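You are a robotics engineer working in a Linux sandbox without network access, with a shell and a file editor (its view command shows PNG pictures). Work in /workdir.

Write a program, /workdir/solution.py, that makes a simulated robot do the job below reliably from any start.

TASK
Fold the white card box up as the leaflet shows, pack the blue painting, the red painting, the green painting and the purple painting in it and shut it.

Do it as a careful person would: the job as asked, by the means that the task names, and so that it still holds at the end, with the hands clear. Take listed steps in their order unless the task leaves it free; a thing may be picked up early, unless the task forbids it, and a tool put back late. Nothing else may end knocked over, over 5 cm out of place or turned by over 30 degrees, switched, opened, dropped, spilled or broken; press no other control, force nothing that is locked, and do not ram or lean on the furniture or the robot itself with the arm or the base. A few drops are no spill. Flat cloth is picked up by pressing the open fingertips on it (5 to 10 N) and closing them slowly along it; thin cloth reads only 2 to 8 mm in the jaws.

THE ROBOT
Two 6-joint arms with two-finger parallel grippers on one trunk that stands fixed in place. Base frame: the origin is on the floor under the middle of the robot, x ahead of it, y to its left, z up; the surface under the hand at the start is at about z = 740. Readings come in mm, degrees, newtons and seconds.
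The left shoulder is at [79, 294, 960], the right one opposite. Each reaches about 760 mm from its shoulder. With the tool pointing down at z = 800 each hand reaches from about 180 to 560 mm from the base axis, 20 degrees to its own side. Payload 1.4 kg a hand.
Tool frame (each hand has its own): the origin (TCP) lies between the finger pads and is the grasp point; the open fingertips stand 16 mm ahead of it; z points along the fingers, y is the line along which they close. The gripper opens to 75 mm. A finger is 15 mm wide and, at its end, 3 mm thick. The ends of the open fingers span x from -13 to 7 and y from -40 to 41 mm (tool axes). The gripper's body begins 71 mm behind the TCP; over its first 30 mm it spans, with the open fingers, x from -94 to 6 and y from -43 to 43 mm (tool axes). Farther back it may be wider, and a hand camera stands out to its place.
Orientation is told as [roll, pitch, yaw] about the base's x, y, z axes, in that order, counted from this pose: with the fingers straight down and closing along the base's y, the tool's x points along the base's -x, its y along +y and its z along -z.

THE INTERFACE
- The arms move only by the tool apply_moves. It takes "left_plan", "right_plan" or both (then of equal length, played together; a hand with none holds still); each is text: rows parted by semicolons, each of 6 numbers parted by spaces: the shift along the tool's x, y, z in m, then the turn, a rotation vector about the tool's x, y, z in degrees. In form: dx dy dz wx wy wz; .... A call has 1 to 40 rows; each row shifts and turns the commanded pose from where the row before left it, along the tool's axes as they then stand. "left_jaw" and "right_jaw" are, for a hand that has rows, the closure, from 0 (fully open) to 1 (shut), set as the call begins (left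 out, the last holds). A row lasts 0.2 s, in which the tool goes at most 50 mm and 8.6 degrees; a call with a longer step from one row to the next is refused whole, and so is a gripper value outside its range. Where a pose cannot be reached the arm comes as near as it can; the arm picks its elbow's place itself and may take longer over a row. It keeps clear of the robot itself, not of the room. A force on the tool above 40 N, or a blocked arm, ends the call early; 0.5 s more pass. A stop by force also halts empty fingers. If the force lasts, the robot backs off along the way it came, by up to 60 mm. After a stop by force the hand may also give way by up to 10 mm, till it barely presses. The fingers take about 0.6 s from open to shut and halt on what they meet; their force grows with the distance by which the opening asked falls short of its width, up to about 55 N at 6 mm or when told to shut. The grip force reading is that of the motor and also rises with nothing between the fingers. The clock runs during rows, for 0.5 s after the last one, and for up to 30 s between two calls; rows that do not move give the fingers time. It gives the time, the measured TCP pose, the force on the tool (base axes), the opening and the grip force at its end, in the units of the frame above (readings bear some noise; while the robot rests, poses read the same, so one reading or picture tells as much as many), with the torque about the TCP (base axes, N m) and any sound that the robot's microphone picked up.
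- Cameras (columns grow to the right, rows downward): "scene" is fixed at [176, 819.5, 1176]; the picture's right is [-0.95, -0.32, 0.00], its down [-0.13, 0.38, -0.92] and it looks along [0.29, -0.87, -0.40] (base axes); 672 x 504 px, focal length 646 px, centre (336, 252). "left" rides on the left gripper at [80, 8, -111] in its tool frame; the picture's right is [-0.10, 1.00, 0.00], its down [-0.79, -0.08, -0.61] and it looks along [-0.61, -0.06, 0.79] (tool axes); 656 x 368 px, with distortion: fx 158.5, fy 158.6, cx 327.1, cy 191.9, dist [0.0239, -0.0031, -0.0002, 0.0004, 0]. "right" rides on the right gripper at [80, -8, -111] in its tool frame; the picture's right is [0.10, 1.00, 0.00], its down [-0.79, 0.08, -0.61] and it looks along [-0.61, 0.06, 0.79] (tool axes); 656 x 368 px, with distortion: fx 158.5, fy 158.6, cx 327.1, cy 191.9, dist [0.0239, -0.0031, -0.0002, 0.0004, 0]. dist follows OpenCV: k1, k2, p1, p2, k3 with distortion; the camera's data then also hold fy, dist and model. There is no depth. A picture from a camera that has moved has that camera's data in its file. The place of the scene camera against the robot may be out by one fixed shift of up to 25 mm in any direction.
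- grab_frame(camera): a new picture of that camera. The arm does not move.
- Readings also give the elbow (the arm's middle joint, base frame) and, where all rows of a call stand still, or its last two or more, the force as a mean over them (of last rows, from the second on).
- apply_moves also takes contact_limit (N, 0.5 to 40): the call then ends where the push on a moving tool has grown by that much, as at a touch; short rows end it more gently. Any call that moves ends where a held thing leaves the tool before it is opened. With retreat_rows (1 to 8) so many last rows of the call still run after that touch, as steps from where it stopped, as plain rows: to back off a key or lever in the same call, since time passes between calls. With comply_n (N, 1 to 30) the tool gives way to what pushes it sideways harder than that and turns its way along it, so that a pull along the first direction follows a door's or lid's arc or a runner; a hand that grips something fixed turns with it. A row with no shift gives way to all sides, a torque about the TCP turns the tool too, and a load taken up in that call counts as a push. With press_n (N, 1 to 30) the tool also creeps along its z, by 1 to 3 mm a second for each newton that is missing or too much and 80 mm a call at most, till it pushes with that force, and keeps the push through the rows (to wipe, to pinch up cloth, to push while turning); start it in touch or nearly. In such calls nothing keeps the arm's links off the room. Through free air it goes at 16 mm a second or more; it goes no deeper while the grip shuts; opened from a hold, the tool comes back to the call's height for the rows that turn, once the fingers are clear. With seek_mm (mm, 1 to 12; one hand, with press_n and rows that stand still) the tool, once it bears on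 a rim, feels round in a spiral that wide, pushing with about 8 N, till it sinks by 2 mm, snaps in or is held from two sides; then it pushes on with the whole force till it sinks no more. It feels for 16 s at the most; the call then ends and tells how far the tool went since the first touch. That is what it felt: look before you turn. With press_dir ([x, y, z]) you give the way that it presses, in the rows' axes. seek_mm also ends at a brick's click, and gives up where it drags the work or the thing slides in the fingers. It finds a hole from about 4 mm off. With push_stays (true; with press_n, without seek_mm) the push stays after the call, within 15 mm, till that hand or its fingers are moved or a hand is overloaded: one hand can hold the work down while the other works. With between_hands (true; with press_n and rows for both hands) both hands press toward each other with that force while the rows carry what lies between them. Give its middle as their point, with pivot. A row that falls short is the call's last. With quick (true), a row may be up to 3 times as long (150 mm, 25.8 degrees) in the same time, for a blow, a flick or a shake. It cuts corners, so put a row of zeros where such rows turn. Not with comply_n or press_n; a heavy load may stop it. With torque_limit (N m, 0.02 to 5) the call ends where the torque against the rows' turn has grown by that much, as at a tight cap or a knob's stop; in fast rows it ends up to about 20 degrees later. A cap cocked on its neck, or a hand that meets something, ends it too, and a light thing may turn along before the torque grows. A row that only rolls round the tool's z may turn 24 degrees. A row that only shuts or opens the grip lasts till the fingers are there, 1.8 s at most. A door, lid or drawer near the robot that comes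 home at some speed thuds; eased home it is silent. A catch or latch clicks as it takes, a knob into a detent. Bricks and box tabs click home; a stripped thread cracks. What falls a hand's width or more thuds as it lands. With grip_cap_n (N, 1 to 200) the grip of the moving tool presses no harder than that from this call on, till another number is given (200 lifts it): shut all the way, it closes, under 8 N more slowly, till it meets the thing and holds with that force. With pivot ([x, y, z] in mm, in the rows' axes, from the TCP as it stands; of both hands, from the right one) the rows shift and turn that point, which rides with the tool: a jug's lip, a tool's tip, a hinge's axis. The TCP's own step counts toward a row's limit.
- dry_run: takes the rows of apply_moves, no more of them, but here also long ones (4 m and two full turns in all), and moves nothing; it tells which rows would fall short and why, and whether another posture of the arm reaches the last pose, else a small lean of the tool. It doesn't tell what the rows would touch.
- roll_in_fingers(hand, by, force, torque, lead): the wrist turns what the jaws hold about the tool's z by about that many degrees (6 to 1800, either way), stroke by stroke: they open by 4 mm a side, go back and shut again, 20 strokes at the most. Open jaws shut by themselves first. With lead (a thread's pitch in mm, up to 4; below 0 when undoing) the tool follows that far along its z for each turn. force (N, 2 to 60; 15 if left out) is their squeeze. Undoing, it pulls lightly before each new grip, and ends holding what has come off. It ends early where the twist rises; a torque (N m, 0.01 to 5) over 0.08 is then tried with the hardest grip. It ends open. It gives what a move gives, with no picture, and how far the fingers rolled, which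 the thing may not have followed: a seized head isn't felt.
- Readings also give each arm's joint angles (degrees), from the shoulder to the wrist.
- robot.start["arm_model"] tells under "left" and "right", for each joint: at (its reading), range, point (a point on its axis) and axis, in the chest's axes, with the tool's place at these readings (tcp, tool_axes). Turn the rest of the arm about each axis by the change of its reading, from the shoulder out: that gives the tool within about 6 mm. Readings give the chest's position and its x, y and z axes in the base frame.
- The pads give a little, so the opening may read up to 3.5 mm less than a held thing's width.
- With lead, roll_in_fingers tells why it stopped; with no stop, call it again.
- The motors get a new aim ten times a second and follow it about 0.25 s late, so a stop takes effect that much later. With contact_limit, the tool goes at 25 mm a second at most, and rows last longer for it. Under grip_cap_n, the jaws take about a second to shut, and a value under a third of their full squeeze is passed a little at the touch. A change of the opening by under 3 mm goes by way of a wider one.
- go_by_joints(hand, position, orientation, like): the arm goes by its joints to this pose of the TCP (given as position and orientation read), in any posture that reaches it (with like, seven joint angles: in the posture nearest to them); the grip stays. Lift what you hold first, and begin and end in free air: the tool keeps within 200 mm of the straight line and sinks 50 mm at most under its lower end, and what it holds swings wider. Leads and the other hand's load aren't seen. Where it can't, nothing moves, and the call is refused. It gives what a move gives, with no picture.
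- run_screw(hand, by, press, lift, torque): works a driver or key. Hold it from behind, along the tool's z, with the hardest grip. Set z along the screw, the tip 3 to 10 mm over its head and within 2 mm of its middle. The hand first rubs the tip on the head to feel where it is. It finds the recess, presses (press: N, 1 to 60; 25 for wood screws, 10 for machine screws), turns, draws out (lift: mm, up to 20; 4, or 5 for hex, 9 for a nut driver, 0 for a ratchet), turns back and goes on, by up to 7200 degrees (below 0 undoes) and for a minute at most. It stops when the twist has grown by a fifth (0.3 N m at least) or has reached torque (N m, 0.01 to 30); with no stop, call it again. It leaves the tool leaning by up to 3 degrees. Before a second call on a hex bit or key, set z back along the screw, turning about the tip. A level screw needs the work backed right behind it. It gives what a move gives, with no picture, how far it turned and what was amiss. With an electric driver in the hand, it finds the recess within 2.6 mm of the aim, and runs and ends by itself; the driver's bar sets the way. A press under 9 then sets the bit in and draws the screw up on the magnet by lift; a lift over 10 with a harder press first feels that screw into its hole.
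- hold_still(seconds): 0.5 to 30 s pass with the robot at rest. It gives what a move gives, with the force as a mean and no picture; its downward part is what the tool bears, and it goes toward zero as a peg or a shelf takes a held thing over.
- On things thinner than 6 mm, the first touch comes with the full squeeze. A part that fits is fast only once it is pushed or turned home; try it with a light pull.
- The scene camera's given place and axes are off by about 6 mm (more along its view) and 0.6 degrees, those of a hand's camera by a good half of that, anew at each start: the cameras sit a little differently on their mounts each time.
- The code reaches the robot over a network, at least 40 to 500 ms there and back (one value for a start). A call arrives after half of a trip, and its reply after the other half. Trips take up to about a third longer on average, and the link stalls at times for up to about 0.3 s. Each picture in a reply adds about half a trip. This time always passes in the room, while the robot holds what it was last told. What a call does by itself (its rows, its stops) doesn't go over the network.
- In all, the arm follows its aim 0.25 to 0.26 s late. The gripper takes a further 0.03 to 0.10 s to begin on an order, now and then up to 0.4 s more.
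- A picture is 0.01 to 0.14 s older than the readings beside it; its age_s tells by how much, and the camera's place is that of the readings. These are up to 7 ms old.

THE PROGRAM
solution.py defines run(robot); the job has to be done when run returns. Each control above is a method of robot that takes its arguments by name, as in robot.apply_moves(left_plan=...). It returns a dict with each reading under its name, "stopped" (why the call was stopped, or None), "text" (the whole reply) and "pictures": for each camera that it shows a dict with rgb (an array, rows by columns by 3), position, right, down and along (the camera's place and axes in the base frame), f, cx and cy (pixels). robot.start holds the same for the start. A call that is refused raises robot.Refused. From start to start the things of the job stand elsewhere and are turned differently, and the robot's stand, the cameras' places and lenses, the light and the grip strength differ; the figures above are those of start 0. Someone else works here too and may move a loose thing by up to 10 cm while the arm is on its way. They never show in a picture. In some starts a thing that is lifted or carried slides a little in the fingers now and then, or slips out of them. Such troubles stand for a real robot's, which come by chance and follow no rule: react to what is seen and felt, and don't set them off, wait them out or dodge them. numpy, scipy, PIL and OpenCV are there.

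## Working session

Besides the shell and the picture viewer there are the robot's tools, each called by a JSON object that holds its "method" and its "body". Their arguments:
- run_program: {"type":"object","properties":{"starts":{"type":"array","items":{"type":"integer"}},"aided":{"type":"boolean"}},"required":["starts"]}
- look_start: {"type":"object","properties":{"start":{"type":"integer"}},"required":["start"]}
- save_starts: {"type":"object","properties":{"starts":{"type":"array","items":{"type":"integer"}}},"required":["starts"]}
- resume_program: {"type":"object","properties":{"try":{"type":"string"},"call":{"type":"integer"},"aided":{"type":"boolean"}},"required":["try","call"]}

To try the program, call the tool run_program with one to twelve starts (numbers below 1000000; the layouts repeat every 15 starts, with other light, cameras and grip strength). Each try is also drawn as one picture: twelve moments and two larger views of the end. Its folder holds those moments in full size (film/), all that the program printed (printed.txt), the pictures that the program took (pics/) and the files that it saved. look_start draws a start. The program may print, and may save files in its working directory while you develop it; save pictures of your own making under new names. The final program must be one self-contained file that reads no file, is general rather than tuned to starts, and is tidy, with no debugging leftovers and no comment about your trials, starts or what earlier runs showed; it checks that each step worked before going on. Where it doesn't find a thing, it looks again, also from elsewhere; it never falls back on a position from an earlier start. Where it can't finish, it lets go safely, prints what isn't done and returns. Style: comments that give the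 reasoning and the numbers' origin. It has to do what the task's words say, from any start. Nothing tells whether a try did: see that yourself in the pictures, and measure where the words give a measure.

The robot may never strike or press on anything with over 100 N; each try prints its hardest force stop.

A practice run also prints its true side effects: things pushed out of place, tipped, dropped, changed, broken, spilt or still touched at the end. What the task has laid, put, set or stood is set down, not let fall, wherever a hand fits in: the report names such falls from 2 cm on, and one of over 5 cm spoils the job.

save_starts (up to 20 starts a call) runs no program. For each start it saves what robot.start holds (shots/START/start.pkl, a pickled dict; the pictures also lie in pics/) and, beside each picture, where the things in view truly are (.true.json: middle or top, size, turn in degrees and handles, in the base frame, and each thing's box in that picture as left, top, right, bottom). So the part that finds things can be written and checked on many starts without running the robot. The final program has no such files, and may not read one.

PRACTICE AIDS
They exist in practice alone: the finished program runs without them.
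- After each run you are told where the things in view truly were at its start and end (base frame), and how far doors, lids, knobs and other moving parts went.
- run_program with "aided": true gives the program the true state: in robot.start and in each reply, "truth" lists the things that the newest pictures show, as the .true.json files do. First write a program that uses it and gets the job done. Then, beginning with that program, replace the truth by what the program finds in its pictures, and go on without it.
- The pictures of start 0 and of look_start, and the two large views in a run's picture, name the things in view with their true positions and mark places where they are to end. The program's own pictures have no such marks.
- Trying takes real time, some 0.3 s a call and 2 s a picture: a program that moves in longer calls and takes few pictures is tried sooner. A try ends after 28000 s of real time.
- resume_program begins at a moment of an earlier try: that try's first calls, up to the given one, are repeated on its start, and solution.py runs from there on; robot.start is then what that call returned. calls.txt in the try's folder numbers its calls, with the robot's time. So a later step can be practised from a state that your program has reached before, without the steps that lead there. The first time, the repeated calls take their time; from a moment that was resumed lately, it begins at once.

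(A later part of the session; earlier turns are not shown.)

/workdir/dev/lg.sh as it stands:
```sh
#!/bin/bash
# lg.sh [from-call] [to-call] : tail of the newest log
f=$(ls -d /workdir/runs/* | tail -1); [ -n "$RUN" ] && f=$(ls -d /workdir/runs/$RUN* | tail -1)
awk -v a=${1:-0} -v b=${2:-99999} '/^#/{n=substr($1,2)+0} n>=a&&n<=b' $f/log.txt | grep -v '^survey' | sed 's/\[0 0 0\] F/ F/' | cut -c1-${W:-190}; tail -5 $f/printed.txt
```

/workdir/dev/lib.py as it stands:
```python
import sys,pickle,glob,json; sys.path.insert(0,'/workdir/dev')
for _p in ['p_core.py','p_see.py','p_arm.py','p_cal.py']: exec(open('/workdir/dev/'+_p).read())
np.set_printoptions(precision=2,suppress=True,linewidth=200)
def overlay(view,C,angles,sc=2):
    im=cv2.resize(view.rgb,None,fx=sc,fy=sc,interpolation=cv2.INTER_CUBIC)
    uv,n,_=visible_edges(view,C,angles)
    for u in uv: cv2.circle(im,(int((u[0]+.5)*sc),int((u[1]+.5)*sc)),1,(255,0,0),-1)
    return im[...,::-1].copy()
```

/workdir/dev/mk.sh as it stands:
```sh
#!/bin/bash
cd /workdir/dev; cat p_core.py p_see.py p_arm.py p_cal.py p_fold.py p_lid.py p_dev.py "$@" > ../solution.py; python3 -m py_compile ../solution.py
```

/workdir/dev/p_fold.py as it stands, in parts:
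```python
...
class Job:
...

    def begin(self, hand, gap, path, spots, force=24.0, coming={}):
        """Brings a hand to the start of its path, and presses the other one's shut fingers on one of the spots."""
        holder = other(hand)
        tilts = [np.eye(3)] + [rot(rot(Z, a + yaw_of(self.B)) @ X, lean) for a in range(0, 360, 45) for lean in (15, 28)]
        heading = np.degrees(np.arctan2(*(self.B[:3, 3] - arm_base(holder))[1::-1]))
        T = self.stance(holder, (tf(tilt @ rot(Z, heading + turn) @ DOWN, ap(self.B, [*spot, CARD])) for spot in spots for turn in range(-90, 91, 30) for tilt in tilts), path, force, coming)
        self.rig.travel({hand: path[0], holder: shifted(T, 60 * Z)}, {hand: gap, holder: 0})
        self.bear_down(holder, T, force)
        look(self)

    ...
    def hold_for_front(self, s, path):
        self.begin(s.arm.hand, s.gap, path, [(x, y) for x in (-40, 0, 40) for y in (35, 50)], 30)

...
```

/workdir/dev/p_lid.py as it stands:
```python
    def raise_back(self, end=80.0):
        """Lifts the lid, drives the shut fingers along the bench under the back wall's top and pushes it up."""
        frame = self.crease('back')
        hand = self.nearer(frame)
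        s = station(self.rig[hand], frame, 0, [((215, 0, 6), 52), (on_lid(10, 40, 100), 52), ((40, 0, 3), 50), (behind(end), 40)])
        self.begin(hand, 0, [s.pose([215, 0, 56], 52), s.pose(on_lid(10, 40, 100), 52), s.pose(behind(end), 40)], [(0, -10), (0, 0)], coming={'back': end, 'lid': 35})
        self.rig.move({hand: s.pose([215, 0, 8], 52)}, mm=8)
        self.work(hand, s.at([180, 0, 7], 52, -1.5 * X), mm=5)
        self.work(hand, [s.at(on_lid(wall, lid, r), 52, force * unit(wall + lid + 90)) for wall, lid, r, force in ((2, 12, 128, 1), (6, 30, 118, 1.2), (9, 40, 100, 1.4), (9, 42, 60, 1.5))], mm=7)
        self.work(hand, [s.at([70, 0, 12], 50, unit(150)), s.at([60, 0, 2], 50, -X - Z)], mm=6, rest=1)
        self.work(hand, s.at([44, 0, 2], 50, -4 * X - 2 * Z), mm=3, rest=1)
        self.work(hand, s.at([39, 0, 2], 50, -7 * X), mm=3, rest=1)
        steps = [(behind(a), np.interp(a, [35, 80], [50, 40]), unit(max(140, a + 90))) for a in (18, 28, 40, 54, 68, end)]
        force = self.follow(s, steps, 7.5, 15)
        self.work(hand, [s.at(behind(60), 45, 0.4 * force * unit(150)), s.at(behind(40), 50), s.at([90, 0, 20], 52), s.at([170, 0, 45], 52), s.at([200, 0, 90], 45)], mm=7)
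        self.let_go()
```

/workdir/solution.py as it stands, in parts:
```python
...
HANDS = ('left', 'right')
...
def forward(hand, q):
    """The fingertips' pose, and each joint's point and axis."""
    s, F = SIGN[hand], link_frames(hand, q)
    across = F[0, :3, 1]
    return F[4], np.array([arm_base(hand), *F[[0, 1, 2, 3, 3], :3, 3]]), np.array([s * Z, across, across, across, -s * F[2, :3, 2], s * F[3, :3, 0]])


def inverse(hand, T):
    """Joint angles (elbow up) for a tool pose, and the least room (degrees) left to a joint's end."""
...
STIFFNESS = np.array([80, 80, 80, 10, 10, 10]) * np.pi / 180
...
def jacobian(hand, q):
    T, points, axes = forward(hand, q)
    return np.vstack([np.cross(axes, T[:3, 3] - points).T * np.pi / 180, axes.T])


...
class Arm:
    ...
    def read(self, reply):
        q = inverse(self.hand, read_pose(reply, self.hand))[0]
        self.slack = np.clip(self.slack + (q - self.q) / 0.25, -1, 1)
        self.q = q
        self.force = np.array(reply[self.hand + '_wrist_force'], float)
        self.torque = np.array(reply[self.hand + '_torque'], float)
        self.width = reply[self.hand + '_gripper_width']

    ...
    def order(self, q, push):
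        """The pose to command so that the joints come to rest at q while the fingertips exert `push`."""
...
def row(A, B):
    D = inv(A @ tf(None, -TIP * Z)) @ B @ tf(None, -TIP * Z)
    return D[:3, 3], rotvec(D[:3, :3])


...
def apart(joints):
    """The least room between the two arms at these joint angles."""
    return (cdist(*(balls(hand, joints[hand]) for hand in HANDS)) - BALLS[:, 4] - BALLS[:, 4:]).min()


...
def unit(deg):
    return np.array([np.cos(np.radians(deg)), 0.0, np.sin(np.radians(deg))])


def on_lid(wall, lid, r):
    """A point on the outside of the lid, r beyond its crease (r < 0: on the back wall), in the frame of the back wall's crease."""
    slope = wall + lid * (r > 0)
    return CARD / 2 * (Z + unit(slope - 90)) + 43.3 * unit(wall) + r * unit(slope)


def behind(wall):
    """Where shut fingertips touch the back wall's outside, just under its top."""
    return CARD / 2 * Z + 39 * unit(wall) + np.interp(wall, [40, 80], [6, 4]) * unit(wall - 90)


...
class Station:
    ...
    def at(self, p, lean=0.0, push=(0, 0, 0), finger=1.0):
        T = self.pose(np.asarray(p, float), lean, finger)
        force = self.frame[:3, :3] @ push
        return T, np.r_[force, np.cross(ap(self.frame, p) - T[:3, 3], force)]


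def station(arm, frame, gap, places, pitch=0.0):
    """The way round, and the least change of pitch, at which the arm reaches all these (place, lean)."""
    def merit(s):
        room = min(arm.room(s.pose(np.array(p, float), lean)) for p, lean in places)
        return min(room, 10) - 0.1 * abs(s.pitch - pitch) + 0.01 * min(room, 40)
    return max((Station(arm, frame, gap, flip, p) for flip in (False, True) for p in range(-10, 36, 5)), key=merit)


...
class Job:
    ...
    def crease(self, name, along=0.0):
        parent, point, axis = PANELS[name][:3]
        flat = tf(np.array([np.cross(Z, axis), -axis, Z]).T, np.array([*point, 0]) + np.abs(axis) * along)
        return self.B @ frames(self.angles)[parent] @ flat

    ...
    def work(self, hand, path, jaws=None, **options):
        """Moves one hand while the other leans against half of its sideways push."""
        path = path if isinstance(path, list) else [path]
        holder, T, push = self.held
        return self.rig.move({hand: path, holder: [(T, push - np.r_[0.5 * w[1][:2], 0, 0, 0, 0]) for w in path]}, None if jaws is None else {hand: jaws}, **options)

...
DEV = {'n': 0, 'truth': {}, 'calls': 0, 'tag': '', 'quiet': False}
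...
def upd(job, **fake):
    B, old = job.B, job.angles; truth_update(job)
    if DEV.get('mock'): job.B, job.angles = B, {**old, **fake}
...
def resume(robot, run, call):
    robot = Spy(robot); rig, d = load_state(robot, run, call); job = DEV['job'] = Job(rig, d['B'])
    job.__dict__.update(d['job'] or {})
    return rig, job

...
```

```bash
cd /workdir; dev/lg.sh 405 | cut -c1-170
```

```text
#412 flap l[2 236 25] e[2 8 -4] F[0 6 2] w30 flap=69.0
#413 flap l[2 231 27] e[2 7 -5] F[0 7 -1] w30 flap=81.2
#414 flap l[2 227 29] e[2 3 -3] F[-1 5 -2] w30 flap=93.5
#415 flap l[-1 254 61] e[0 1 -2] F[0 -1 -1] w30 flap=47.1
hold [0. -10. 3.] 35.58
#419 back l[-1 284 55] e[-1 0 -1] F[1 0 1] w0 r[-1 -12 64] e[-1 -2 -2] F[0 0 1] w0 
force 24.0
#420 back r[-1 -12 8] e[-1 -2 -1] F[1 -1 0] w0 
#421 back r[-2 -12 6] e[-3 -2 0] F[0 0 26] w0 
#422 look scene 
#423 back l[0 284 7] e F[-1 0 1] w0 
#424 back l[3 249 9] e[3 -1 2] F[0 2 1] w0 flap=49.7
#425 back l[-11 229 63] e[-11 79 9] F[0 1 -1] w0 back=7.6 lid=21.0 flap=47.2 box(419 -188 742 y18 t0)
 TEXT #425 ['stopped in row 16 (right hand): the force on the tool passed its limit at 40 N (the readings are from after the stop); the commanded pose is now the measured
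  File "solution.py", line 1229, in play
    return _play(self, plans, jaws, **o)
  File "solution.py", line 585, in play
    raise Stopped(reply['stopped'] or 'a place is out of reach')
<run_path>.Stopped: stopped in row 16 (right hand): the force on the tool passed its limit at 40 N (the readings are from after the stop); the commanded pose is now the m
```

```bash
cd /workdir/dev; ls ../runs/048_start13/film; cat > /tmp/q.py <<'E'
import os,pickle,numpy as np,glob
os.chdir('/tmp/mock'); G={'__name__':'s'}; exec(open('/workdir/solution.py').read(),G); globals().update(G)
for c in (421,423,424,425):
    d=pickle.load(open('/workdir/runs/048_start13/st/%d.pkl'%c,'rb')); A=d['arms']
    print(c,apart({h:A[h]['q'] for h in HANDS}).round(),A['right']['q'],inverse('right',A['right']['told'])[0]-A['right']['q'],A['right']['force'],A['right']['torque'],A['left']['force'])
import cv2
f=sorted(glob.glob('/workdir/runs/048_start13/film/*'))[-3:]
cv2.imwrite('/tmp/a.png',np.hstack([cv2.imread(x) for x in f[::2]]))
E
python3 /tmp/q.py
```

```text
00_833s.png
01_833s.png
02_833s.png
03_833s.png
04_833s.png
05_844s.png
06_844s.png
07_863s.png
08_863s.png
09_872s.png
10_872s.png
11_880s.png
421 245.0 [  5.3  36.9 113.5  16.5  66.4 -10.1] [ 0.2  7.5  2.9  2.2  9.1 -1.8] [-0.5  0.2 26.1] [ 0.1 -0.   0. ] [-0.8  0.1  1.2]
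423 237.0 [  5.2  36.9 113.6  16.5  66.4 -10.1] [ 0.2  7.5  2.9  2.3  9.1 -1.8] [ 0.2  0.2 26.1] [ 0.1 -0.   0. ] [-1.1  0.1  1.4]
424 200.0 [  5.4  36.8 113.6  16.4  66.3 -10.1] [ 0.6  7.5  2.8  2.7  7.9 -1.3] [ 0.1 -0.7 25.8] [ 0.1 -0.1  0.1] [-0.8  2.   1.1]
425 179.0 [  5.1  36.6 113.5  15.9  64.7  -9.7] [ 1.   7.8  2.9  2.9  9.6 -1.6] [1.5 1.  1.7] [0.1 0.  0. ] [-0.3  0.6 -0.7]
```

View /tmp/a.png

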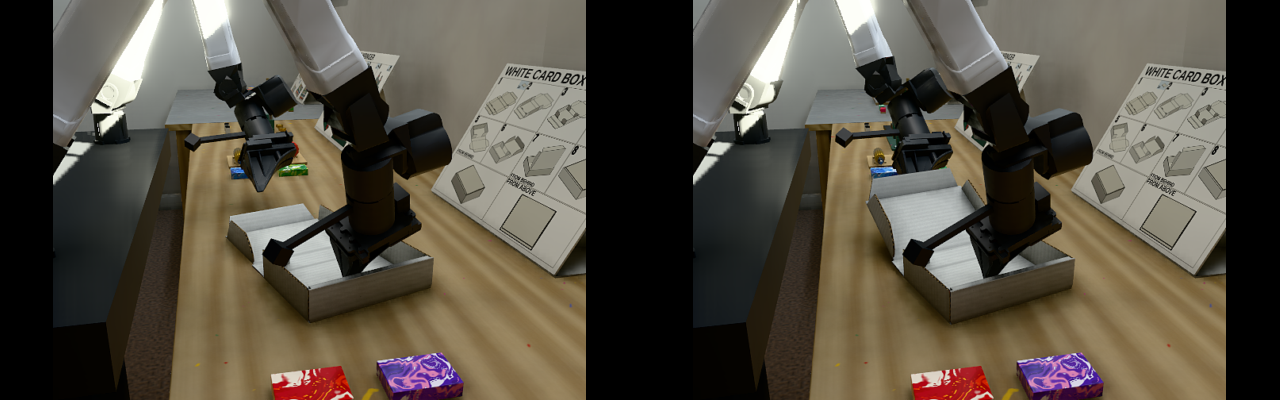

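```bash
cd /workdir/dev; cat > /tmp/q.py <<'E'
import os,pickle,numpy as np,glob
os.chdir('/tmp/mock'); G={'__name__':'s'}; exec(open('/workdir/solution.py').read(),G); globals().update(G)
class R:
    start={}; Refused=RuntimeError
rig,job=resume(R,48,424); G['DEV']['quiet']=True
def fake(self,plans,jaws=None,**o):
    a=self['right']; q0=a.q; J=jacobian('right',q0); W=np.vstack([J[:3]*0.18/np.pi,J[3:]]).T
    for i,p in enumerate(plans['right']):
        qc=inverse('right',a.order(*p))[0]
        if i in(0,5,10,12,14,15,16,17,20): print(i,a.way.round(1),np.linalg.solve(W,STIFFNESS*(qc-q0))[:3])
G['Rig'].play=fake
frame=job.crease('back'); s=station(rig['left'],frame,0,[((215,0,6),52),(on_lid(10,40,100),52),((40,0,3),50),(behind(80),40)])
job.work('left',[s.at(on_lid(wall,lid,r),52,force*unit(wall+lid+90)) for wall,lid,r,force in ((2,12,128,1),(6,30,118,1.2),(9,40,100,1.4),(9,42,60,1.5))],mm=7)
E
python3 /tmp/q.py
```

```text
0 [1.  1.  0.9 0.7 0.1 0.4] [  8.9   2.8 -29.5]
5 [ 1.   0.8  0.7 -0.5  0.8 -0.3] [  9.1   3.  -29.2]
10 [ 1.   0.9  0.7 -0.2 -0.5 -0. ] [  9.    3.2 -29.3]
12 [ 1.   0.9  0.8 -0.  -1.   0.1] [  9.    3.2 -29.3]
14 [ 1.   0.9  0.8  0.1 -1.   0.2] [  8.9   3.3 -29.4]
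15 [ 1.   0.9  0.8  0.2 -1.   0.3] [  8.9   3.3 -29.4]
16 [ 1.   0.9  0.8  0.3 -1.   0.4] [  8.9   3.3 -29.4]
17 [ 1.   0.9  0.9  0.4 -1.   0.5] [  8.9   3.4 -29.4]
20 [ 1.   0.9  0.9  0.5 -1.   0.5] [  8.9   3.4 -29.4]
```

```bash
cd /workdir/dev
sed -i 's/def begin(self, hand, gap, path, spots, force=24.0/def begin(self, hand, gap, path, spots, force=20.0/; s/for y in (35, 50)\], 30)/for y in (35, 50)])/' p_fold.py
sed -i 's/\[(0, -10), (0, 0)\]/[(0, 0), (0, 10)]/' p_lid.py
cat > e27.py <<'E'

def run(robot):
    rig,job=resume(robot,48,418); upd(job); DEV['brief']=False
    DEV['tag']='back'; job.raise_back(); upd(job)
E
./mk.sh e27.py; python3 mock.py; grep -E "CLOSE|REACH|hold|force" /tmp/mock/log.txt | head -20
```

```text
43 lines
back           hands  11 table  21 trunk  39 joints  30 reach  44
hold [0. 0. 3.] 26.01
force 20.0
 CLOSE hands 11 body-table 66 trunk 96 back
```

{"method": "resume_program", "body": {"try": "048_start13", "call": 418, "aided": true}}

```text
start 13: the program crashed; ended at 886 s after 10 calls; force stops 1, the hardest at 40 N; side effects: art box is still touched; art box lid is still touched; picture: runs/049_start13/film.png
truly, at the start (base frame, mm): white card box middle [405.0, -11.0, 741.0], turned -105.0 degrees; blue painting middle [413.0, 195.0, 748.0], turned -118.0 degrees; white card box inside top [407.0, -11.0, 743.0], turned -105.0 degrees; red painting middle [397.0, -276.0, 748.0], turned 41.0 degrees; green painting middle [638.0, 208.0, 748.0], turned 61.0 degrees; purple painting middle [588.0, -276.0, 748.0], turned 140.0 degrees; white card box left front ear middle [345.0, 122.0, 741.0], turned to -0.0 degrees (shut 90.0, open 0.0); white card box wall top middle [294.0, 19.0, 741.0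], turned to -0.0 degrees (shut 90.0, open 0.0); white card box inner wall middle [270.0, 25.0, 741.0], turned to 0.0 degrees (shut 90.0, open 0.0); white card box front wall middle [318.0, 12.0, 741.0], turned to -0.0 degrees (shut 90.0, open 0.0); white card box left side middle [435.0, 98.0, 741.0], turned to 0.0 degrees (shut 90.0, open 0.0); white card box right front ear middle [287.0, -96.0, 741.0], turned to -0.0 degrees (shut 90.0, open 0.0); white card box right side middle [376.0, -120.0, 741.0], turned to 0.0 degrees (shut 90.0, open 0.0); white card box left back ear middle [522.0, 75.0, 741.0], turned to 0.0 degrees (shut 90.0, open 0.0); white card box right back ear middle [463.0, -143.0, 741.0], turned to 0.0 degrees (shut 90.0, open 0.0); white card box back wall middle [493.0, -34.0, 741.0], turned to -0.0 degrees (shut 90.0, open 0.0)
truly, at the end (base frame, mm): white card box middle [423.0, -205.0, 742.0], turned 14.0 degrees; blue painting middle [332.0, 406.0, 748.0], turned 179.0 degrees; white card box inside top [422.0, -204.0, 744.0], turned 14.0 degrees; red painting middle [327.0, -411.0, 748.0], turned -1.0 degrees; green painting middle [444.0, 405.0, 748.0], turned 179.0 degrees; purple painting middle [434.0, -412.0, 748.0], turned 179.0 degrees; white card box lid middle [387.0, -60.0, 800.0], turned to 47.6 degrees (shut 90.0, open 0.0); white card box inner wall middle [438.0, -266.0, 764.0], turned to 90.1 degrees (shut 90.0, open 0.0); white card box back wall middle [401.0, -117.0, 745.0], turned to 6.0 degrees (shut 90.0, open 0.0); white card box front wall middle [439.0, -273.0, 763.0], turned to 89.3 degrees (shut 90.0, open 0.0); white card box wall top middle [439.0, -270.0, 785.0], turned to 88.9 degrees (shut 90.0, open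 0.0); white card box right lid wing middle [472.0, -51.0, 811.0], turned to 96.1 degrees (shut 90.0, open 0.0); white card box left side middle [333.0, -228.0, 764.0], turned to 89.0 degrees (shut 90.0, open 0.0); white card box left front ear middle [376.0, -285.0, 763.0], turned to 89.5 degrees (shut 90.0, open 0.0); white card box right side middle [512.0, -184.0, 764.0], turned to 89.0 degrees (shut 90.0, open 0.0); white card box right back ear middle [472.0, -123.0, 765.0], turned to 84.5 degrees (shut 90.0, open 0.0)
truly, parts that move: white card box left front ear turns from 90 (shut) to 0 (open) degrees: -0 at the start, -0 to 89.5 on the way, 89.5 at the end; white card box wall top turns from 90 (shut) to 0 (open) degrees: -0 at the start, -0 to 89 on the way, 88.9 at the end; white card box inner wall turns from 90 (shut) to 0 (open) degrees: 0 at the start, 0 to 90.1 on the way, 90.1 at the end; white card box front wall turns from 90 (shut) to 0 (open) degrees: -0 at the start, -0 to 89.3 on the way, 89.3 at the end; white card box left side turns from 90 (shut) to 0 (open) degrees: 0 at the start, 0 to 89 on the way, 89 at the end; white card box right front ear turns from 90 (shut) to 0 (open) degrees: -0 at the start, -0 to 89.5 on the way, 89.5 at the end; white card box right side turns from 90 (shut) to 0 (open) degrees: 0 at the start, 0 to 89 on the way, 89 at the end; white card box left back ear turns from 90 (shut) to 0 (open) degrees: 0 at the start, 0 to 68.7 on the way, 68.7 at the end
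Traceback (most recent call last):
  File "solution.py", line 1252, in run
    DEV['tag']='back'; job.raise_back(); upd(job)
                       ~~~~~~~~~~~~~~^^
  File "solution.py", line 1145, in raise_back
    self.work(hand, s.at([44, 0, 2], 50, -4 * X - 2 * Z), mm=3, rest=1)
    ~~~~~~~~~^^^^^^^^^^^^^^^^^^^^^^^^^^^^^^^^^^^^^^^^^^^^^^^^^^^^^^^^^^
  File "solution.py", line 896, in work
    return self.rig.move({hand: path, holder: [(T, push - np.r_[0.5 * w[1][:2], 0, 0, 0, 0]) for w in path]}, None if jaws is None else {hand: jaws}, **options)
           ~~~~~~~~~~~~~^^^^^^^^^^^^^^^^^^^^^^^^^^^^^^^^^^^^^^^^^^^^^^^^^^^^^^^^^^^^^^^^^^^^^^^^^^^^^^^^^^^^^^^^^^^^^^^^^^^^^^^^^^^^^^^^^^^^^^^^^^^^^^^^^^^^^^^^
  File "solution.py", line 606, in move
    self.play({h: plan + plan[-1:] * rest for h, plan in plans.items()}, jaws, **options)
    ~~~~~~~~~^^^^^^^^^^^^^^^^^^^^^^^^^^^^^^^^^^^^^^^^^^^^^^^^^^^^^^^^^^^^^^^^^^^^^^^^^^^^
  File "solution.py", line 1229, in play
    return _play(self, plans, jaws, **o)
  File "solution.py", line 585, in play
    raise Stopped(reply['stopped'] or 'a place is out of reach')
<run_path>.Stopped: stopped in row 5 (left hand): the force on the tool passed its limit at 40 N (the readings are from after the stop); the commanded pose is now the measured one
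```

```bash
cd /workdir; dev/lg.sh 420 | cut -c1-170
```

```text
#420 back l[-1 285 54] e[-1 1 -2] F[-1 0 1] w0 r[-2 0 63] e[-2 0 -2] F[-2 1 0] w0 
force 20.0
#421 back r[-1 -1 6] e[-1 -1 -1] F[1 0 1] w0 
#422 back r[-2 -1 4] e[-2 -1 0] F[-2 1 23] w0 
#423 look scene 
#424 back l[0 284 8] e F[0 0 2] w0 
#425 back l[3 249 8] e[2 -1 1] F[0 1 1] w0 flap=49.3
#426 back l[2 149 57] e[2 -2 3] F[-1 3 1] w0 lid=44.0 flap=46.5 box(421 -188 741 y17 t0)
#427 back l[7 126 32] e[7 -3 30] F[-3 17 16] w0 lid=58.5 box(423 -193 741 y16 t0)
#428 back l[11 118 25] e[11 5 23] F[1 1 0] w0 back=6.0 lid=47.6 box(423 -205 742 y14 t1)
 TEXT #428 ['stopped in row 5 (left hand): the force on the tool passed its limit at 40 N (the readings are from after the stop); the commanded pose is now the measured o
  File "solution.py", line 1229, in play
    return _play(self, plans, jaws, **o)
  File "solution.py", line 585, in play
    raise Stopped(reply['stopped'] or 'a place is out of reach')
<run_path>.Stopped: stopped in row 5 (left hand): the force on the tool passed its limit at 40 N (the readings are from after the stop); the commanded pose is now the mea
```

```bash
cd /workdir/dev
python3 - <<'E'
s=open('p_lid.py').read()
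s=s.replace("((2, 12, 128, 1), (6, 30, 118, 1.2), (9, 40, 100, 1.4), (9, 42, 60, 1.5))], mm=7)","((2, 12, 128, 1), (6, 30, 118, 1.2), (9, 50, 100, 1.4), (10, 62, 80, 1.8), (10, 63, 45, 2.5), (10, 60, 25, 2.5))], mm=7)")
s=s.replace("[s.at([70, 0, 12], 50, unit(150)), s.at([60, 0, 2], 50, -X - Z)]","[s.at([58, 0, 12], 50, -X), s.at([56, 0, 2], 50, -X - Z)]")
open('p_lid.py','w').write(s)
E
./mk.sh e27.py; python3 mock.py; grep -E "CLOSE|REACH|hold|force" /tmp/mock/log.txt | head -20
```

```text
43 lines
back           hands  11 table  21 trunk  39 joints  30 reach  44
hold [0. 0. 3.] 26.01
force 20.0
 CLOSE hands 11 body-table 66 trunk 96 back
```

{"method": "resume_program", "body": {"try": "048_start13", "call": 418, "aided": true}}

```text
start 13: the program crashed; ended at 890 s after 12 calls; force stops 0; side effects: art box is still touched; art box lid is still touched; picture: runs/050_start13/film.png
truly, at the start (base frame, mm): white card box middle [405.0, -11.0, 741.0], turned -105.0 degrees; blue painting middle [413.0, 195.0, 748.0], turned -118.0 degrees; white card box inside top [407.0, -11.0, 743.0], turned -105.0 degrees; red painting middle [397.0, -276.0, 748.0], turned 41.0 degrees; green painting middle [638.0, 208.0, 748.0], turned 61.0 degrees; purple painting middle [588.0, -276.0, 748.0], turned 140.0 degrees; white card box left front ear middle [345.0, 122.0, 741.0], turned to -0.0 degrees (shut 90.0, open 0.0); white card box wall top middle [294.0, 19.0, 741.0], turned to -0.0 degrees (shut 90.0, open 0.0); white card box inner wall middle [270.0, 25.0, 741.0], turned to 0.0 degrees (shut 90.0, open 0.0); white card box front wall middle [318.0, 12.0, 741.0], turned to -0.0 degrees (shut 90.0, open 0.0); white card box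 left side middle [435.0, 98.0, 741.0], turned to 0.0 degrees (shut 90.0, open 0.0); white card box right front ear middle [287.0, -96.0, 741.0], turned to -0.0 degrees (shut 90.0, open 0.0); white card box right side middle [376.0, -120.0, 741.0], turned to 0.0 degrees (shut 90.0, open 0.0); white card box left back ear middle [522.0, 75.0, 741.0], turned to 0.0 degrees (shut 90.0, open 0.0); white card box right back ear middle [463.0, -143.0, 741.0], turned to 0.0 degrees (shut 90.0, open 0.0); white card box back wall middle [493.0, -34.0, 741.0], turned to -0.0 degrees (shut 90.0, open 0.0)
truly, at the end (base frame, mm): white card box middle [418.0, -192.0, 743.0], turned 15.0 degrees; blue painting middle [332.0, 406.0, 748.0], turned 179.0 degrees; white card box inside top [418.0, -190.0, 745.0], turned 15.0 degrees; red painting middle [327.0, -411.0, 748.0], turned -1.0 degrees; green painting middle [444.0, 405.0, 748.0], turned 179.0 degrees; purple painting middle [434.0, -412.0, 748.0], turned 179.0 degrees; white card box back wall middle [394.0, -105.0, 749.0], turned to 7.2 degrees (shut 90.0, open 0.0); white card box lid middle [380.0, -52.0, 807.0], turned to 49.9 degrees (shut 90.0, open 0.0); white card box inner wall middle [435.0, -253.0, 764.0], turned to 90.1 degrees (shut 90.0, open 0.0); white card box front wall middle [437.0, -259.0, 763.0], turned to 89.3 degrees (shut 90.0, open 0.0); white card box wall top middle [436.0, -257.0, 785.0], turned to 88.9 degrees (shut 90.0, open 0.0); white card box right back ear middle [466.0, -109.0, 767.0], turned to 84.6 degrees (shut 90.0, open 0.0); white card box left side middle [330.0, -217.0, 765.0], turned to 88.9 degrees (shut 90.0, open 0.0); white card box left front ear middle [374.0,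 -273.0, 764.0], turned to 89.5 degrees (shut 90.0, open 0.0); white card box right side middle [507.0, -168.0, 765.0], turned to 89.0 degrees (shut 90.0, open 0.0); white card box left back ear middle [332.0, -139.0, 767.0], turned to 69.2 degrees (shut 90.0, open 0.0)
truly, parts that move: white card box left front ear turns from 90 (shut) to 0 (open) degrees: -0 at the start, -0 to 89.5 on the way, 89.5 at the end; white card box wall top turns from 90 (shut) to 0 (open) degrees: -0 at the start, -0 to 89 on the way, 88.9 at the end; white card box inner wall turns from 90 (shut) to 0 (open) degrees: 0 at the start, 0 to 90.1 on the way, 90.1 at the end; white card box front wall turns from 90 (shut) to 0 (open) degrees: -0 at the start, -0 to 89.3 on the way, 89.3 at the end; white card box left side turns from 90 (shut) to 0 (open) degrees: 0 at the start, 0 to 89 on the way, 88.9 at the end; white card box right front ear turns from 90 (shut) to 0 (open) degrees: -0 at the start, -0 to -0 on the way, -0 at the end; white card box right side turns from 90 (shut) to 0 (open) degrees: 0 at the start, 0 to 89 on the way, 89 at the end; white card box left back ear turns from 90 (shut) to 0 (open) degrees: 0 at the start, 0 to 69.2 on the way, 69.2 at the end
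Traceback (most recent call last):
  File "solution.py", line 1252, in run
    DEV['tag']='back'; job.raise_back(); upd(job)
                       ~~~~~~~~~~~~~~^^
  File "solution.py", line 1148, in raise_back
    force = self.follow(s, steps, 7.5, 15)
  File "solution.py", line 908, in follow
    self.work(s.arm.hand, s.at(p, lean, force * way, finger), mm=4, deg=4, rest=1)
    ~~~~~~~~~^^^^^^^^^^^^^^^^^^^^^^^^^^^^^^^^^^^^^^^^^^^^^^^^^^^^^^^^^^^^^^^^^^^^^
  File "solution.py", line 896, in work
    return self.rig.move({hand: path, holder: [(T, push - np.r_[0.5 * w[1][:2], 0, 0, 0, 0]) for w in path]}, None if jaws is None else {hand: jaws}, **options)
           ~~~~~~~~~~~~~^^^^^^^^^^^^^^^^^^^^^^^^^^^^^^^^^^^^^^^^^^^^^^^^^^^^^^^^^^^^^^^^^^^^^^^^^^^^^^^^^^^^^^^^^^^^^^^^^^^^^^^^^^^^^^^^^^^^^^^^^^^^^^^^^^^^^^^^
  File "solution.py", line 606, in move
    self.play({h: plan + plan[-1:] * rest for h, plan in plans.items()}, jaws, **options)
    ~~~~~~~~~^^^^^^^^^^^^^^^^^^^^^^^^^^^^^^^^^^^^^^^^^^^^^^^^^^^^^^^^^^^^^^^^^^^^^^^^^^^^
  File "solution.py", line 1229, in play
    return _play(self, plans, jaws, **o)
  File "solution.py", line 585, in play
    raise Stopped(reply['stopped'] or 'a place is out of reach')
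<run_path>.Stopped: stopped in row 3 (left hand): the arm was blocked (hand on something outside); the commanded pose is now the measured one
```

```bash
cd /workdir; dev/lg.sh 425 | cut -c1-170
```

```text
#425 back l[3 249 8] e[3 -1 1] F[1 2 1] w0 flap=49.3
#426 back l[1 124 31] e[1 2 -1] F[0 4 0] w0 back=10.1 lid=57.8
#427 back l[2 127 0] e[2 2 -2] F[-1 3 3] w0 back=6.7 lid=50.1
#428 back l[5 110 1] e[5 -4 -1] F[1 4 1] w0 back=8.0 lid=56.7
#429 back l[4 111 0] e[4 3 -1] F[2 9 0] w0 
#430 back l[3 115 -4] e[5 8 -12] F[1 1 -1] w0 lid=49.9 box(418 -192 743 y15 t2)
 TEXT #430 ['stopped in row 3 (left hand): the arm was blocked (hand on something outside); the commanded pose is now the measured one']
  File "solution.py", line 1229, in play
    return _play(self, plans, jaws, **o)
  File "solution.py", line 585, in play
    raise Stopped(reply['stopped'] or 'a place is out of reach')
<run_path>.Stopped: stopped in row 3 (left hand): the arm was blocked (hand on something outside); the commanded pose is now the measured one
```

```bash
cd /workdir/dev; for r in 022 024; do grep -B3 "blocked" ../runs/${r}_start13/log.txt | cut -c1-200; done; cat > /tmp/q.py <<'E'
import os,pickle,numpy as np,glob
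os.chdir('/tmp/mock'); G={'__name__':'s'}; exec(open('/workdir/solution.py').read(),G); globals().update(G)
class R:
    start={}; Refused=RuntimeError
rig,job=resume(R,50,429); G['DEV']['quiet']=True
def fake(self,plans,jaws=None,**o):
    a=self['left']; q0=a.q; print(q0,inverse('left',a.told)[0]-q0)
    for i,p in enumerate(plans['left']):
        T=a.order(*p); qc=inverse('left',T)[0]; d,w=row(forward('left',q0)[0],T)
        print(i,qc-q0,np.linalg.norm(d).round(),np.linalg.norm(w).round())
G['Rig'].play=fake
frame=job.crease('back'); s=station(rig['left'],frame,0,[((215,0,6),52),(on_lid(10,40,100),52),((40,0,3),50),(behind(80),40)])
job.work('left',s.at(behind(18),50,7.5*unit(140)),mm=4,deg=4,rest=1)
print(pickle.load(open('/workdir/runs/050_start13/st/430.pkl','rb'))['arms']['left']['q'], s.pitch)
import cv2
f=sorted(glob.glob('/workdir/runs/050_start13/film/*'))[-3:]
cv2.imwrite('/tmp/a.png',cv2.imread('/workdir/runs/050_start13/film.png')[600:])
E
python3 /tmp/q.py
```

```text
 TEXT #164 ["right hand out of reach, approached as far as the arm can: row 1 (row 1: the arm would meet the robot's body; short by 9.0 mm and 0.0 degrees)"]
 TEXT #165 ["right hand out of reach, approached as far as the arm can: row 1 (row 1: the arm would meet the robot's body; short by 9.0 mm and 0.0 degrees)"]
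 TEXT #166 ["right hand out of reach, approached as far as the arm can: row 1 (row 1: the arm would meet the robot's body; short by 9.0 mm and 0.0 degrees)"]
 TEXT #167 ["right hand out of reach, approached as far as the arm can: row 1 (row 1: the arm would meet the robot's body; short by 9.0 mm and 0.0 degrees)", 'stopped in row 2 (left hand): the arm was
#181 earL1 l[-185 -165 22] e[-101 -126 -5] F[0 -1 0] w22 sideR=58.5
 TEXT #181 ["left hand out of reach, approached as far as the arm can: row 1 (row 1: the arm would meet the robot's body; short by 10.0 mm and 1.0 degrees)"]
 TEXT #182 ["left hand out of reach, approached as far as the arm can: row 1 (row 1: the arm would meet the robot's body; short by 11.0 mm and 1.0 degrees)"]
 TEXT #183 ['stopped in row 8 (right hand): the arm was blocked (hand on something outside); the commanded pose is now the measured one']
[ 36.   49.  115.  -32.   63.1  68.6] [ 1.3 -1.3 -3.1 -4.1 -1.7  1.2]
0 [ 1.1 -2.6 -3.4 -5.3 -2.9  1.6] 69.0 11.0
1 [ 0.9 -4.  -3.7 -6.5 -4.1  2.1] 88.0 14.0
2 [ 0.9 -4.  -3.7 -6.5 -4.1  2.1] 88.0 14.0
[ 35.8  48.9 114.8 -30.6  63.1  68.4] 0
```

View /tmp/a.png

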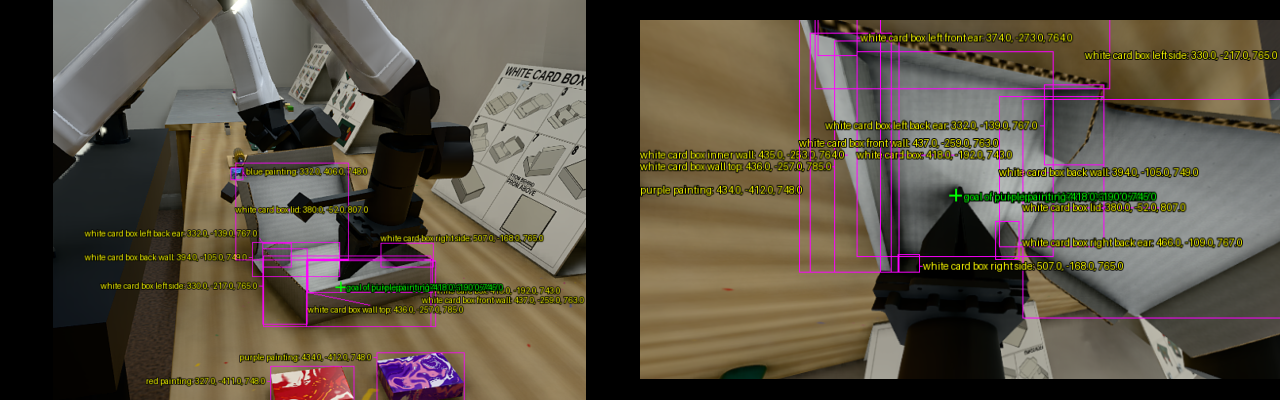

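```bash
cd /workdir/dev; cat > /tmp/blk.py <<'E'
import sys; sys.path.insert(0,'/workdir/dev')
from lib import *
import glob,pickle,re
rows=[]
for run in sorted(glob.glob('/workdir/runs/0[1-5]*')):
    try: log=open(run+'/log.txt').read()
    except: continue
    bad=[int(x) for x in re.findall(r'TEXT #(\d+) .*(?:stopped|out of reach)',log)]; lim=min(bad+[9999])
    prev=None
    for c in sorted(int(f.split('/')[-1][:-4]) for f in glob.glob(run+'/st/[0-9]*.pkl')):
        if c>=lim: break
        d=pickle.load(open(run+'/st/%d.pkl'%c,'rb'))
        for h,a in d['arms'].items():
            T=forward(h,a['q'])[0]; dd,w=row(T,a['told']); qc=inverse(h,a['told'])[0]
            mv=0 if prev is None else np.linalg.norm(row(prev[h]['told'],a['told'])[0])
            am=0 if prev is None else np.linalg.norm(row(forward(h,prev[h]['q'])[0],T)[0])
            rows.append((np.linalg.norm(dd),np.linalg.norm(w),np.linalg.norm(a['force']),mv,am,(qc-a['q']).round(1),run[-11:-8],c,h))
        prev=d['arms']
for lo,hi in ((0,3),(3,6),(6,9),(9,12),(12,16),(16,20),(20,24),(24,28),(28,40)):
    for r in sorted([r for r in rows if lo<=r[2]<hi and r[3]>1],key=lambda r:-r[0])[:3]: print(np.round(r[:5]),*r[5:])
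E
python3 /tmp/blk.py
```

```text
[64.  3.  2.  3.  1.] [  0.6  22.9 -46.4  22.6   0.4  -1.4] 021 237 right
[63.  3.  2.  2.  3.] [  0.7  22.9 -46.4  22.7   0.8  -1.4] 021 238 right
[63.  3.  1.  5.  5.] [  0.5  23.1 -45.2  21.    1.2  -1.4] 021 247 right
[50. 10.  6. 13.  5.] [ 0.8 -0.8 -1.9 -6.7 -4.6  1.8] 048 414 left
[47.  9.  4.  6. 22.] [ 0.8 -2.1 -1.3 -5.6 -2.7  1.6] 046 412 left
[42.  3.  4. 21. 11.] [  0.2  17.8 -38.2  21.3   0.8  -3.6] 021 206 right
[75. 15.  8. 15.  3.] [ 1.9 -2.3 -2.3 -8.4 -7.2  2.7] 013 41 right
[71. 12.  7. 40.  3.] [ 2.7 -1.7 -1.6 -5.7 -6.5  2.4] 042 313 left
[69. 11.  8. 24. 25.] [ 2.7 -1.4 -2.2 -4.2 -6.7  2.4] 042 314 left
[88. 18. 12. 25.  7.] [  2.2  -2.4  -2.8 -10.3 -10.4   3.2] 020 86 right
[81. 17. 11. 18.  8.] [ 2.5 -2.  -2.5 -9.8 -9.7  3.3] 022 56 right
[76. 16. 12. 33. 38.] [ 2.4 -1.2 -2.7 -9.5 -8.8  3.4] 022 57 right
[110.  23.  16.   4.   4.] [  2.9  -2.7  -3.4 -13.4 -12.9   4.1] 017 42 right
[110.  23.  16.   3.   3.] [  2.9  -2.9  -3.2 -13.5 -12.9   4.1] 017 41 right
[109.  23.  16.  10.   3.] [  2.9  -2.9  -3.1 -13.6 -12.8   4.1] 017 40 right
[115.  17.  18. 120.  14.] [-0.2  7.2  4.5  4.9  4.6 -0.6] 030 173 left
[109.  23.  16.   3.   4.] [  2.9  -2.6  -3.4 -13.4 -12.7   4.2] 017 43 right
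[108.  22.  16.   6.   4.] [  3.1  -2.5  -3.7 -12.7 -12.7   4.5] 020 71 right
[125.  20.  22.   5.   0.] [-0.4  7.9  3.8  2.5 14.2 -2.1] 044 358 left
[124.  20.  24. 134.  15.] [-0.2  7.9  3.8  2.5 14.3 -2.1] 044 348 left
[124.  21.  24.   7.   1.] [-0.2  9.   2.6  8.1  6.8 -2.4] 043 374 right
[128.  19.  27. 135.  15.] [-0.2 10.6  2.9  4.8  4.7 -1.1] 042 307 right
[127.  19.  27.  28.   3.] [-0.  10.4  3.   4.7  5.1 -1.2] 042 318 right
[125.  21.  25. 131.  10.] [ 0.1  9.2  2.5  8.1  6.2 -2. ] 043 364 right
[128.  24.  31.  20.   3.] [-1.   8.7  3.7 -3.3 22.1 -1.4] 031 273 left
[126.  23.  30.  18.   4.] [-1.   8.6  3.6 -3.4 21.6 -1.3] 034 273 left
[124.  22.  29.   6.   0.] [-0.9  8.4  3.7 -4.2 21.3 -1.2] 031 274 left
```

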